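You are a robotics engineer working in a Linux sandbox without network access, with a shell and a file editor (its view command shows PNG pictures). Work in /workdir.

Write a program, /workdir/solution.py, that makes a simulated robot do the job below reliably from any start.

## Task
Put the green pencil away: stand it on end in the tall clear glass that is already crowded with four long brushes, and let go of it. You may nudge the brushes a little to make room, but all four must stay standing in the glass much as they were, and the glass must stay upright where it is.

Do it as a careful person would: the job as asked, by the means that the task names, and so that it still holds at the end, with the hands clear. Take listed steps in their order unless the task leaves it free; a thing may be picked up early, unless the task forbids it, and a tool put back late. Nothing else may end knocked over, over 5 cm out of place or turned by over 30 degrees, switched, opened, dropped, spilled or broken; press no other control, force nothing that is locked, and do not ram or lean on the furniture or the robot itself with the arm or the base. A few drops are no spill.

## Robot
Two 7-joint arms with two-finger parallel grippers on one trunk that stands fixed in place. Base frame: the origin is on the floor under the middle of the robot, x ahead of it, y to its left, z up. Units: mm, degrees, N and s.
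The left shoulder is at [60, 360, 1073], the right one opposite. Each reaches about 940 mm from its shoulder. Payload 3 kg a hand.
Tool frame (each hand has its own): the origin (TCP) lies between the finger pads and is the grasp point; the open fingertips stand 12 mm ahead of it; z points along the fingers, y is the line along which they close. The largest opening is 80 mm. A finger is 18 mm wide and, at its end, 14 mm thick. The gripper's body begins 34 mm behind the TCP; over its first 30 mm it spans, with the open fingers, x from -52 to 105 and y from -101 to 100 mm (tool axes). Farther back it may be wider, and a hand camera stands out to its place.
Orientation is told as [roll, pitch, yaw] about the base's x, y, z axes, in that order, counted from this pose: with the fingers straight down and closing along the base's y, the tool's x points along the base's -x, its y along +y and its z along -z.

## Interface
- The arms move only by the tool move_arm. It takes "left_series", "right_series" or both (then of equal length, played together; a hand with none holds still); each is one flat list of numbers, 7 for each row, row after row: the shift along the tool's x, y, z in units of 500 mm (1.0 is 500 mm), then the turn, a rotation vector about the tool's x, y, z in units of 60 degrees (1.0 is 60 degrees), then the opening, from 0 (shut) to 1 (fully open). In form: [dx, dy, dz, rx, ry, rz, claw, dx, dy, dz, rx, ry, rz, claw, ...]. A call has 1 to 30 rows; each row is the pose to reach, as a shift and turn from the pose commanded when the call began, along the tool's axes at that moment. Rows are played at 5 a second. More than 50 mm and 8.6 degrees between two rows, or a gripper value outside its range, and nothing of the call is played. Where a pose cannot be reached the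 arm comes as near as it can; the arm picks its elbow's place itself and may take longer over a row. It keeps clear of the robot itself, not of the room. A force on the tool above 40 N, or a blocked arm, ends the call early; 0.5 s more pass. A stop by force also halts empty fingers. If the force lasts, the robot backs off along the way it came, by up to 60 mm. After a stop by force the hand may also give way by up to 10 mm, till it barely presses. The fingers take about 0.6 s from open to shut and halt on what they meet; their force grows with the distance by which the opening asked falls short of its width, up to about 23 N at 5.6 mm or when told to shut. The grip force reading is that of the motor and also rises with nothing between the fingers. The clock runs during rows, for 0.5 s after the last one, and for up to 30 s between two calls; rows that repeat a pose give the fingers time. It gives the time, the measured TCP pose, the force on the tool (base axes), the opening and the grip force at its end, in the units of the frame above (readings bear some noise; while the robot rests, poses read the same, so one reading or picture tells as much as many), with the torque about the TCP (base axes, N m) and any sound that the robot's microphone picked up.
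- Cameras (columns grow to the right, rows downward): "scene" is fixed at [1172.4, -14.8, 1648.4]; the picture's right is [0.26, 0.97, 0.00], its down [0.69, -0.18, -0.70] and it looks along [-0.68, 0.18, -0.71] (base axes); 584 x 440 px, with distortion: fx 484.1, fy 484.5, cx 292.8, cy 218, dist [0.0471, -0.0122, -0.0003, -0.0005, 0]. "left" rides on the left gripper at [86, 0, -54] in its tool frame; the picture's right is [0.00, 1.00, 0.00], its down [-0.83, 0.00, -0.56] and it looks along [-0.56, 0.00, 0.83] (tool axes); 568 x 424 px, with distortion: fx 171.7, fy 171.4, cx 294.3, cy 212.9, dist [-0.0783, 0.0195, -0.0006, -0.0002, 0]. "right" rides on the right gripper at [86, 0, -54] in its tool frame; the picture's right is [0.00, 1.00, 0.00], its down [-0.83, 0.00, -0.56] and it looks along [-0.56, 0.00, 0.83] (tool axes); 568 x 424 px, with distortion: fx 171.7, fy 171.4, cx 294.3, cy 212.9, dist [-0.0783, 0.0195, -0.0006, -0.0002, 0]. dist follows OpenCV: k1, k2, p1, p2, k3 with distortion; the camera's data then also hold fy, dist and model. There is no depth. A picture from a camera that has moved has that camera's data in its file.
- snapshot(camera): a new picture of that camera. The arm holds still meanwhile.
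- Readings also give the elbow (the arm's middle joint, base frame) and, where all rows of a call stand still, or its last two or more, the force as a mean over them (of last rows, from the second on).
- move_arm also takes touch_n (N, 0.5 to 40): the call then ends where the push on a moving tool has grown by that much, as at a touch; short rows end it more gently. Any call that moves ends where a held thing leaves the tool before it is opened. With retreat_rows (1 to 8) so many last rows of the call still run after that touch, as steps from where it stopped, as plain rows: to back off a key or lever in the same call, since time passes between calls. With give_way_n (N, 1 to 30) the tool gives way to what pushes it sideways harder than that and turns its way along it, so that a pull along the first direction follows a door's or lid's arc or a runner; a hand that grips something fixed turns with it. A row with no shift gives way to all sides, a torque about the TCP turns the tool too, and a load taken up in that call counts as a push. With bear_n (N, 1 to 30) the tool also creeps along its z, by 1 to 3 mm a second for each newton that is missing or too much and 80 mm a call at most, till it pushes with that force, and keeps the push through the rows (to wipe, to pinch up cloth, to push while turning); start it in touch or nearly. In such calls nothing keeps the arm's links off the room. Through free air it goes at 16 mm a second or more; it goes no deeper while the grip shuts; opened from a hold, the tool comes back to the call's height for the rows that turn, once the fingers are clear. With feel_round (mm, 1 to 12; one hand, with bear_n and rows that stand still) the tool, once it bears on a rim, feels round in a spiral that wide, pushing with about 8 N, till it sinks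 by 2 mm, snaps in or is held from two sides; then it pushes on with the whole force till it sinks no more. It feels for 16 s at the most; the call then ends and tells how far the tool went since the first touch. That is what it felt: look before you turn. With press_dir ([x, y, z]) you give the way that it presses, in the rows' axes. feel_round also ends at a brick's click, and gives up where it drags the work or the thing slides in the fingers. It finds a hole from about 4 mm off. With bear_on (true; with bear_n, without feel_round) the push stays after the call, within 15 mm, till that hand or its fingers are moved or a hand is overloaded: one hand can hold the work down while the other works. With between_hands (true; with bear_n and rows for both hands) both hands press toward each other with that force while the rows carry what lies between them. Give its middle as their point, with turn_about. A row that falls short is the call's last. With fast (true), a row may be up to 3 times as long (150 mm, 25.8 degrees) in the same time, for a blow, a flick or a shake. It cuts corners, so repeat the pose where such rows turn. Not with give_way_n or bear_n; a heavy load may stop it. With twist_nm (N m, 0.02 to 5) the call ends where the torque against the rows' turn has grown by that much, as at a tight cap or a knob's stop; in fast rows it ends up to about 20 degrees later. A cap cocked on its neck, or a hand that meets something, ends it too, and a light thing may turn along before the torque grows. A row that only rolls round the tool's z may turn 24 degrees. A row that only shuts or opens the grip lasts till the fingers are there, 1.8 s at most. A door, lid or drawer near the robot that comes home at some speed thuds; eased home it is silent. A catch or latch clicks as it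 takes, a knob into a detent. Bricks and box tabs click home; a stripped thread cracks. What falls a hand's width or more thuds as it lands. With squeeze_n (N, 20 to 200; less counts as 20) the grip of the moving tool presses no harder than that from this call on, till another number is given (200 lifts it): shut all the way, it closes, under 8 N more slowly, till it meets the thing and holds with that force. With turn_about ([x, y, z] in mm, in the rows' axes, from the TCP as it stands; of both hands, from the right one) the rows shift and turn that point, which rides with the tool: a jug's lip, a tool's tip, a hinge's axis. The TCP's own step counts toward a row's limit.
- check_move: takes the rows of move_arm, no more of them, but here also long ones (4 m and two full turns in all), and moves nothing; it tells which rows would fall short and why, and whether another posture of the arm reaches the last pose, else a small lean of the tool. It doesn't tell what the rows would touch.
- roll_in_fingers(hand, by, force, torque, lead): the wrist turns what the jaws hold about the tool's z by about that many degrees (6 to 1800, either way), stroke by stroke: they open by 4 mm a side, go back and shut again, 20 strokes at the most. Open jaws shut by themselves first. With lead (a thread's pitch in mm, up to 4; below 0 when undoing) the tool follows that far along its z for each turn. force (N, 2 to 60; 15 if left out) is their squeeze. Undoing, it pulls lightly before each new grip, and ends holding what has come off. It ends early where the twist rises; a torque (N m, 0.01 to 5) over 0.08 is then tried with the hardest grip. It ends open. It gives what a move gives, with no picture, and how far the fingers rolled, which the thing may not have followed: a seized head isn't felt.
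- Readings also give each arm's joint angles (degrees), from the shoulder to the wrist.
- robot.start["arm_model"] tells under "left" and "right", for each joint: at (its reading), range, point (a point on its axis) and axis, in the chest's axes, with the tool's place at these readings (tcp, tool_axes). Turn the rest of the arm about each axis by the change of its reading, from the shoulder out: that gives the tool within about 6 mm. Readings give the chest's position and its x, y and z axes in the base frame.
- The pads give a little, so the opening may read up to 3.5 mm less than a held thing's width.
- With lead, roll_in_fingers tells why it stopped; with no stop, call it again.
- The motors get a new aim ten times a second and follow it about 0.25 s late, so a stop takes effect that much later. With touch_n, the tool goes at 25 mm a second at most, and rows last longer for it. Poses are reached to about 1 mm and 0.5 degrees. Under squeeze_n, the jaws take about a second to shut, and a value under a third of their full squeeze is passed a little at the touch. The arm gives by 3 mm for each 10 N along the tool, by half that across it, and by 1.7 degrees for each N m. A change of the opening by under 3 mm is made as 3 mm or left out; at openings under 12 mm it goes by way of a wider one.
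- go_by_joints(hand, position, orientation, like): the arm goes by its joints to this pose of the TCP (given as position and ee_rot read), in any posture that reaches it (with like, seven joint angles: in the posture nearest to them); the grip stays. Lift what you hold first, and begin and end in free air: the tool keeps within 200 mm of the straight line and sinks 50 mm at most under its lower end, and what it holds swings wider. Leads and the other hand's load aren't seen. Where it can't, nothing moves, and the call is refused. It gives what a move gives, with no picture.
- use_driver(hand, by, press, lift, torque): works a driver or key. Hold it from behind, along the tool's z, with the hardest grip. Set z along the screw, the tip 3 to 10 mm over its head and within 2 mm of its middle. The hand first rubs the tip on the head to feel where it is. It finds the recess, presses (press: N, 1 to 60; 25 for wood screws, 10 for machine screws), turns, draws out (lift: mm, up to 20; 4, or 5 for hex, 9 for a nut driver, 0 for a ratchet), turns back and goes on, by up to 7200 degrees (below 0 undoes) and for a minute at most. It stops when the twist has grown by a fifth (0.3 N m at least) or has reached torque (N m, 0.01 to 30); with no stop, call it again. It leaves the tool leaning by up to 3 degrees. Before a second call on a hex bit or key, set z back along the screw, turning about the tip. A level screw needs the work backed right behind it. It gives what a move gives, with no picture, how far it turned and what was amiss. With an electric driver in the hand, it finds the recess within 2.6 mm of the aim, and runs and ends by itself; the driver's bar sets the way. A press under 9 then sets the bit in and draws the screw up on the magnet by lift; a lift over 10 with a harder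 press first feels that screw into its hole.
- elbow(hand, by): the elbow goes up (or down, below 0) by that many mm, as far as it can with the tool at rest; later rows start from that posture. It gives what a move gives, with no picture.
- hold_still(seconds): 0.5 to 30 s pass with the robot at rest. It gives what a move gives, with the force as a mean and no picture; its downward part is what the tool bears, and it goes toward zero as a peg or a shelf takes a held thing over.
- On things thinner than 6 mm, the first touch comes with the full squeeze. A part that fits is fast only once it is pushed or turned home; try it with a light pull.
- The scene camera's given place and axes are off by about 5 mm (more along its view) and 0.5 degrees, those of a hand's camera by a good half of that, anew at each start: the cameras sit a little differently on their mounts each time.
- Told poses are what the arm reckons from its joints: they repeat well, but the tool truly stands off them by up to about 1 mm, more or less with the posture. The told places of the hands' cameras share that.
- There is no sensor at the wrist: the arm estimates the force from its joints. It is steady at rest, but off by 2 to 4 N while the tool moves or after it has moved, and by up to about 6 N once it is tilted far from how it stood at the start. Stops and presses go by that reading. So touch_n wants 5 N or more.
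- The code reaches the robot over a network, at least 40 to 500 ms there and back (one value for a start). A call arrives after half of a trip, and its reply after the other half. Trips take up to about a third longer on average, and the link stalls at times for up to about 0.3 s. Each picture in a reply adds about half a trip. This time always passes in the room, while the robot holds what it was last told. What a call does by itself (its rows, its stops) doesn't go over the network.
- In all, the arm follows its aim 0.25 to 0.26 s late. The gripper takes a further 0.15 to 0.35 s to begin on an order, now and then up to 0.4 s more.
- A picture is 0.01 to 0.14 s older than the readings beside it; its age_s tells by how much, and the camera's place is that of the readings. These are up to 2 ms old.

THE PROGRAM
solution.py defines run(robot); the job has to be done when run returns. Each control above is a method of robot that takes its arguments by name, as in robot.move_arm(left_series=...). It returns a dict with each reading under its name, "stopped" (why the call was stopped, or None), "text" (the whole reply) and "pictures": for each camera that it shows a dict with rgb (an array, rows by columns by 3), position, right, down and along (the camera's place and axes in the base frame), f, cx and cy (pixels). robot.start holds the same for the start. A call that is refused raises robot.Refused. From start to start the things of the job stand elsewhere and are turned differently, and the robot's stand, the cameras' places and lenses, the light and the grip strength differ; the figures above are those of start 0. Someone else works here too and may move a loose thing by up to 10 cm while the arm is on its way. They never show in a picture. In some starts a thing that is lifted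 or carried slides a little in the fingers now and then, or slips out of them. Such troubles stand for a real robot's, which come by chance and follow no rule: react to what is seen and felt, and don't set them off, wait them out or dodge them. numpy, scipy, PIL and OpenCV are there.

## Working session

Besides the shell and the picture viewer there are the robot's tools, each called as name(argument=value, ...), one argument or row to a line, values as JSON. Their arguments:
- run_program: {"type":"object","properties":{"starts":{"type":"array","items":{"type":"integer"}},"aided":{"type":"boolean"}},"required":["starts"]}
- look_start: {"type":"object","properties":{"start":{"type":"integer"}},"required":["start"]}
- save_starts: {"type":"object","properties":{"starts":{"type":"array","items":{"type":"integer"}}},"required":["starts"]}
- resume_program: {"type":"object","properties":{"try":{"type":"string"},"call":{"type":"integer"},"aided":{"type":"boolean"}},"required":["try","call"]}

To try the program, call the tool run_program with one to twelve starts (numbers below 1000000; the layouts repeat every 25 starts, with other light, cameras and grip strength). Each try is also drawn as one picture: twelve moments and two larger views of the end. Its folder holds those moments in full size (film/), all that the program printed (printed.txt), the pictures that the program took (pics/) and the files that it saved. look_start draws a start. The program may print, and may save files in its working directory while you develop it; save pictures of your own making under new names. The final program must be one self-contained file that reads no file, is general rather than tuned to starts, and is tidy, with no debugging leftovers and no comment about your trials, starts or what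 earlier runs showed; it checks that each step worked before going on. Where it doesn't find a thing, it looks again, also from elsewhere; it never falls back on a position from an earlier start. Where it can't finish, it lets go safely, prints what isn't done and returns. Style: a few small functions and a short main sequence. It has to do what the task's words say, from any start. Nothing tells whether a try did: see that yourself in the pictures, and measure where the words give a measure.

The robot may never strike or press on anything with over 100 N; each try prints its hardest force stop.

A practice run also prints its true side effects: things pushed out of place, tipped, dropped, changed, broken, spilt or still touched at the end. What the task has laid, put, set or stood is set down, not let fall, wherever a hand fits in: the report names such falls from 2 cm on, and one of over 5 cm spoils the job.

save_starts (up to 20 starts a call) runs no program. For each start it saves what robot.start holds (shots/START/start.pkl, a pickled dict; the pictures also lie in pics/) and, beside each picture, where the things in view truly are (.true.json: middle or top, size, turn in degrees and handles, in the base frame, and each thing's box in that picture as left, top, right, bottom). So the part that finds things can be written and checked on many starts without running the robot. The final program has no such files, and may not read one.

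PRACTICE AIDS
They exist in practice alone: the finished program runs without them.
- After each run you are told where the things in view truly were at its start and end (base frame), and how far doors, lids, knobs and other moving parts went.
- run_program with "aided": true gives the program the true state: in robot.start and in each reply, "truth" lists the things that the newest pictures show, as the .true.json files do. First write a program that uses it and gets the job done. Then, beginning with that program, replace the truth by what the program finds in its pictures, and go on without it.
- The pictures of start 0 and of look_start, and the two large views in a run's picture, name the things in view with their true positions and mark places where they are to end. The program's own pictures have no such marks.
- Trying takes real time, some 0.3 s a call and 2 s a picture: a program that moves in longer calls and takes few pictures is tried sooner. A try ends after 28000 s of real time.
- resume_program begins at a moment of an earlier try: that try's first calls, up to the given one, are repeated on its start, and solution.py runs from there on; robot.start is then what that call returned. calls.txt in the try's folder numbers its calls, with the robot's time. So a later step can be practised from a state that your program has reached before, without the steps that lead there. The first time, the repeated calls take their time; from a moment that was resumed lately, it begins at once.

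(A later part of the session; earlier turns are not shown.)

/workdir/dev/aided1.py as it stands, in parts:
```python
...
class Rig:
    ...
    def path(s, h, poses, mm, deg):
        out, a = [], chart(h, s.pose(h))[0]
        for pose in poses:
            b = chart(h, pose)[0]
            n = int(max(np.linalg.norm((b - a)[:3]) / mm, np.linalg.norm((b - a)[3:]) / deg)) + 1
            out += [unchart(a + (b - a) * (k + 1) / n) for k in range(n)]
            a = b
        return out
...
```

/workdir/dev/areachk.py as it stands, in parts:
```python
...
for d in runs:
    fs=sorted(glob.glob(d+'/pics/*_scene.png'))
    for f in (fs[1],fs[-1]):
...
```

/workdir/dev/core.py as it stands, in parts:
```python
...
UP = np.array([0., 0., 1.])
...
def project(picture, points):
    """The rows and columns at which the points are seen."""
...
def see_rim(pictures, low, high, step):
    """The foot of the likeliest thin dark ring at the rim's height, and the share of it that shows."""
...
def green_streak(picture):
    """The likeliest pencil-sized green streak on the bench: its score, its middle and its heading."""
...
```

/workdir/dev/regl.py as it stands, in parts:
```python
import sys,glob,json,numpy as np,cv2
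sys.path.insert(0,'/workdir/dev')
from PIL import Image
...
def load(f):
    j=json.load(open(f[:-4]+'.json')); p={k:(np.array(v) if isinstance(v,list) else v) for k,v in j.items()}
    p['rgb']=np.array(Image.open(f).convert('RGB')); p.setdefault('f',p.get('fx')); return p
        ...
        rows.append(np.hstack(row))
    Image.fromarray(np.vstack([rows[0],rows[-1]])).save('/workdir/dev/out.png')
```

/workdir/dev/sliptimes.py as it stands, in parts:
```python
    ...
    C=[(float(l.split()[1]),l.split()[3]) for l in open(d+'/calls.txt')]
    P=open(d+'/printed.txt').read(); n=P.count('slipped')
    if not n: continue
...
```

```bash
cd /workdir; md5sum solution.py; cat > dev/lastchk.py <<'EOF'
import sys,glob,numpy as np
sys.path.insert(0,'/workdir/dev')
from core import *
from regl import load
np.set_printoptions(suppress=True,precision=0,linewidth=200)
for s in (503,512,516,523):
    d=glob.glob(f'runs/06[567]_start{s}')[0]; out=[]
    for f in sorted(glob.glob(d+'/pics/*_scene.png'))[1:4]:
        sc,m,a=green_streak(load(f)); out.append(f'{f[-13:-10]} {m[:2]} {a} ({sc:.2f})')
    print(s,' | '.join(out))
d='runs/067_start519'; c=np.array([738,-170,0.]); row=[]
for f in sorted(glob.glob(d+'/pics/*_scene.png'))[1:]:
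    p=load(f); g,sc=see_rim([p],c-150,c+150,1); print(f[-13:],g[:2],round(sc,2))
    r,k=project(p,c+900*UP).astype(int); im=np.pad(p['rgb'],((100,100),(100,100),(0,0)))[r+100-95:r+100+95,k+100-70:k+100+70]
    im=cv2.resize(im,None,fx=1.5,fy=1.5,interpolation=cv2.INTER_CUBIC); cv2.putText(im,f[-13:-10],(4,18),0,.6,(255,0,0),2); row.append(im)
cv2.imwrite('dev/out.png',np.hstack(row)[...,::-1])
C=[l.split() for l in open('runs/066_start517/calls.txt')]
print(' '.join(f'{b[0]}:{b[3][0]}{float(b[1])-float(a[1]):.1f}' for a,b in zip(C,C[1:])))
import collections
T=collections.Counter(); N=collections.Counter()
for d in glob.glob('runs/06[567]_start*'):
    L=[l.strip()[:60] for l in open(d+'/printed.txt')]; T.update(L); N.update(set(L))
for k in T: print(T[k],'in',N[k],k)
EOF
python3 dev/lastchk.py
```

```text
b6799f29a0db9134f1644214f177dde9  solution.py
503 003 [ 760. -180.] 123 (0.57) | 041 [ 798. -234.] 126 (0.88) | 081 [636. 326.] 81 (0.98)
512 003 [740. -22.] 171 (0.71) | 050 [726. 204.] 75 (0.99) | 087 [778. 192.] 75 (0.99)
516 003 [ 796. -156.] 93 (0.97) | 042 [826. -78.] 93 (0.97) | 083 [ 798. -154.] 105 (0.97)
523 003 [802. -68.] 174 (0.98) | 050 [ 810. -152.] 174 (0.97) | 088 [ 816. -154.] 144 (0.98)
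003_scene.png [ 734. -167.] 0.54
046_scene.png [ 734. -167.] 0.56
086_scene.png [ 723. -138.] 0.42
097_scene.png [ 734. -167.] 0.56
134_scene.png [ 734. -167.] 0.36
143_scene.png [ 735. -167.] 0.5
2:g2.5 3:s0.3 4:m4.5 5:s0.3 6:m2.8 7:s0.3 8:m2.8 9:s0.3 10:m2.9 11:s0.3 12:m2.8 13:s0.3 14:m2.8 15:s0.3 16:g6.6 17:m4.0 18:s0.3 19:m4.6 20:s0.3 21:m4.6 22:s0.3 23:g5.2 24:c2.3 25:c0.4 26:c0.4 27:m3.2 28:m13.1 29:m3.3 30:m2.2 31:m1.2 32:m3.2 33:m1.2 34:m2.5 35:g2.7 36:s0.3 37:m5.3 38:s0.3 39:m2.8 40:s0.3 41:m3.5 42:s0.3 43:m2.8 44:s0.3 45:m2.9 46:s0.3 47:m2.8 48:s0.3 49:m5.0 50:s0.4 51:m4.6 52:s0.3 53:m4.6 54:s0.4 55:g6.5 56:c1.4 57:m4.0 58:m12.9 59:m3.3 60:m2.2 61:m1.6 62:m2.4 63:g4.0 64:s0.3 65:m4.7 66:s0.3 67:m2.7 68:s0.4 69:m2.7 70:s0.3 71:m2.8 72:s0.3 73:m2.8 74:s0.3 75:m2.7 76:s0.3 77:m4.9 78:s0.3 79:m4.6 80:s0.3 81:m4.6 82:s0.3 83:g6.5 84:c1.4 85:m4.1 86:m12.8 87:m3.4 88:m2.2 89:m1.8 90:m3.0 91:m2.5 92:s0.3 93:m1.5 94:g2.3 95:s0.3 96:m3.7 97:m7.0 98:m2.7 99:m2.2 100:m1.9 101:m2.2 102:g4.0 103:s0.3 104:m4.9 105:s0.4 106:m2.7 107:s0.4 108:m2.7 109:s0.3 110:m3.0 111:s0.3 112:m2.7 113:s0.3 114:m2.8 115:s0.3 116:g10.8
25 in 25 Done: the pencil stands in the glass, and the brushes are as
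9 in 5 Trying again: the pencil has slipped out of the fingers
1 in 1 Trying again: the glass has moved
1 in 1 Trying again: stopped in row 1 (left hand): the held thing l
4 in 4 Trying again: the fingers did not shut on the pencil
```

View /workdir/dev/out.png

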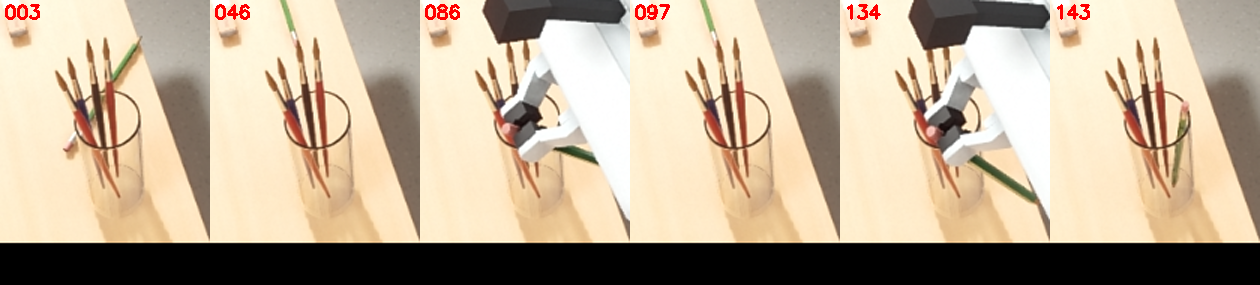

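View /workdir/runs/066_start517/film.png

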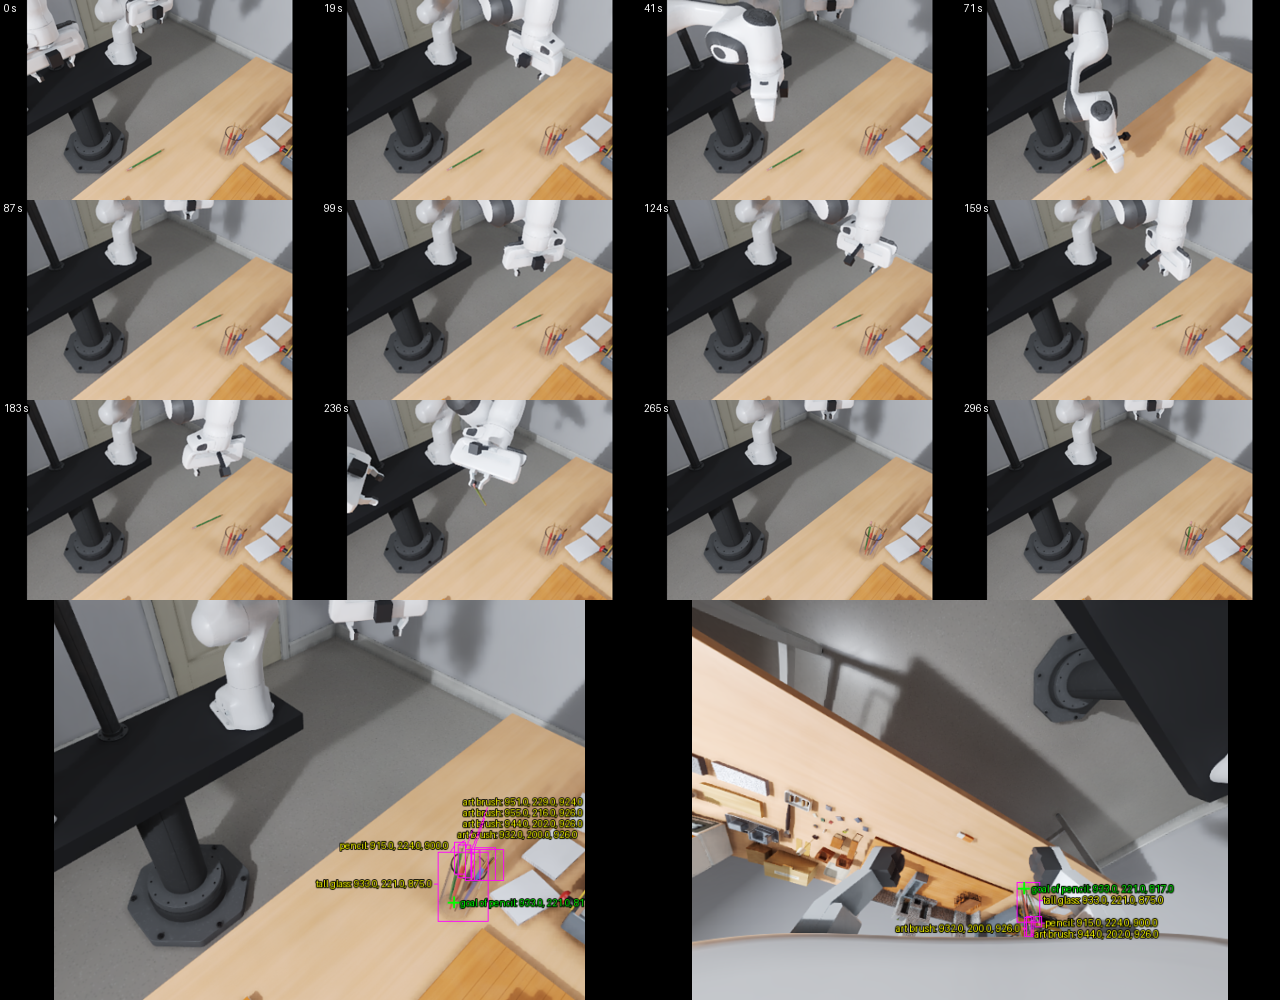

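```bash
cd /workdir && md5sum solution.py dev/core_v15.py && python3 -m py_compile solution.py && wc -l solution.py && grep -nE "open\(|pickle|imwrite|\.save\(|truth|np\.load|json" solution.py; echo "grep rc $?"; grep -nE "^def |^class " solution.py | wc -l; tail -60 solution.py
```

```text
b6799f29a0db9134f1644214f177dde9  solution.py
b6799f29a0db9134f1644214f177dde9  dev/core_v15.py
813 solution.py
grep rc 1
81
        back = approach(plan.hand, plan.grip)
    lay_down(rig, plan.hand, back)


def clear_hands(rig):
    """Park both hands, after putting the pencil back if it is still held."""
    if rig.holds():
        put_back(rig, rig.taken)
    rig.taken = None
    for hand in SIDE:
        park(rig, hand)


# ---------------------------------------------------------------- the job

def verdict(first, glass):
    """How the job stands, now that the pencil does not lie on the bench."""
    if not pencil_stands_in(glass, first):
        return 'Not done: the pencil was found neither on the bench nor in the glass.'
    shifts = np.linalg.norm(first.brushes[:, None, 1] - glass.brushes[:, 1], axis=2).min(1)
    if np.linalg.norm(glass.centre - first.centre) > 15:
        return 'The pencil stands in the glass, but the glass is not where it was.'
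    if len(glass.brushes) < 4 or shifts.max() > 25:
        return 'The pencil stands in the glass, but not all four brushes are seen as they were.'
    return 'Done: the pencil stands in the glass, and the brushes are as they were.'


def put_pencil_away(rig):
    """Look, then act, round after round, till the pencil is seen in the glass; tell how it ended."""
    first, failed = None, []
    for _ in range(ROUNDS):
        try:
            clear_hands(rig)
            scene = rig.look('scene')
            if not (glass := find_glass(rig, scene, first)):
                return 'Not done: the glass of brushes was not found.'
            first = first or glass
            put_away = pencil_stands_in(glass, first) and not any(map(see_pencil, [scene, *glass.views]))
            pencil, views = (None, []) if put_away else find_pencil(rig, scene)
            if not pencil:
                return verdict(first, glass)
            clear_hands(rig)
            bench = see_bench([scene, *views, *glass.views[::2]], pencil, glass)
            if not (plan := choose_plan(rig, pencil, glass, bench, failed)):
                return 'Not done: no safe way was found to take the pencil to the glass.'
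            carry_out(rig, plan, scene, glass, failed)
        except (Mishap, rig.robot.Refused) as why:
            print('Trying again:', why)
            if rig.holds():
                failed.append(rig.taken.route[-1])
    return 'Not done: the pencil has not been seen standing in the glass.'


def run(robot):
    rig = Rig(robot)
    print(put_pencil_away(rig))
    try:
        clear_hands(rig)
    except (Mishap, robot.Refused) as why:
        print('The hands could not be cleared:', why)
```

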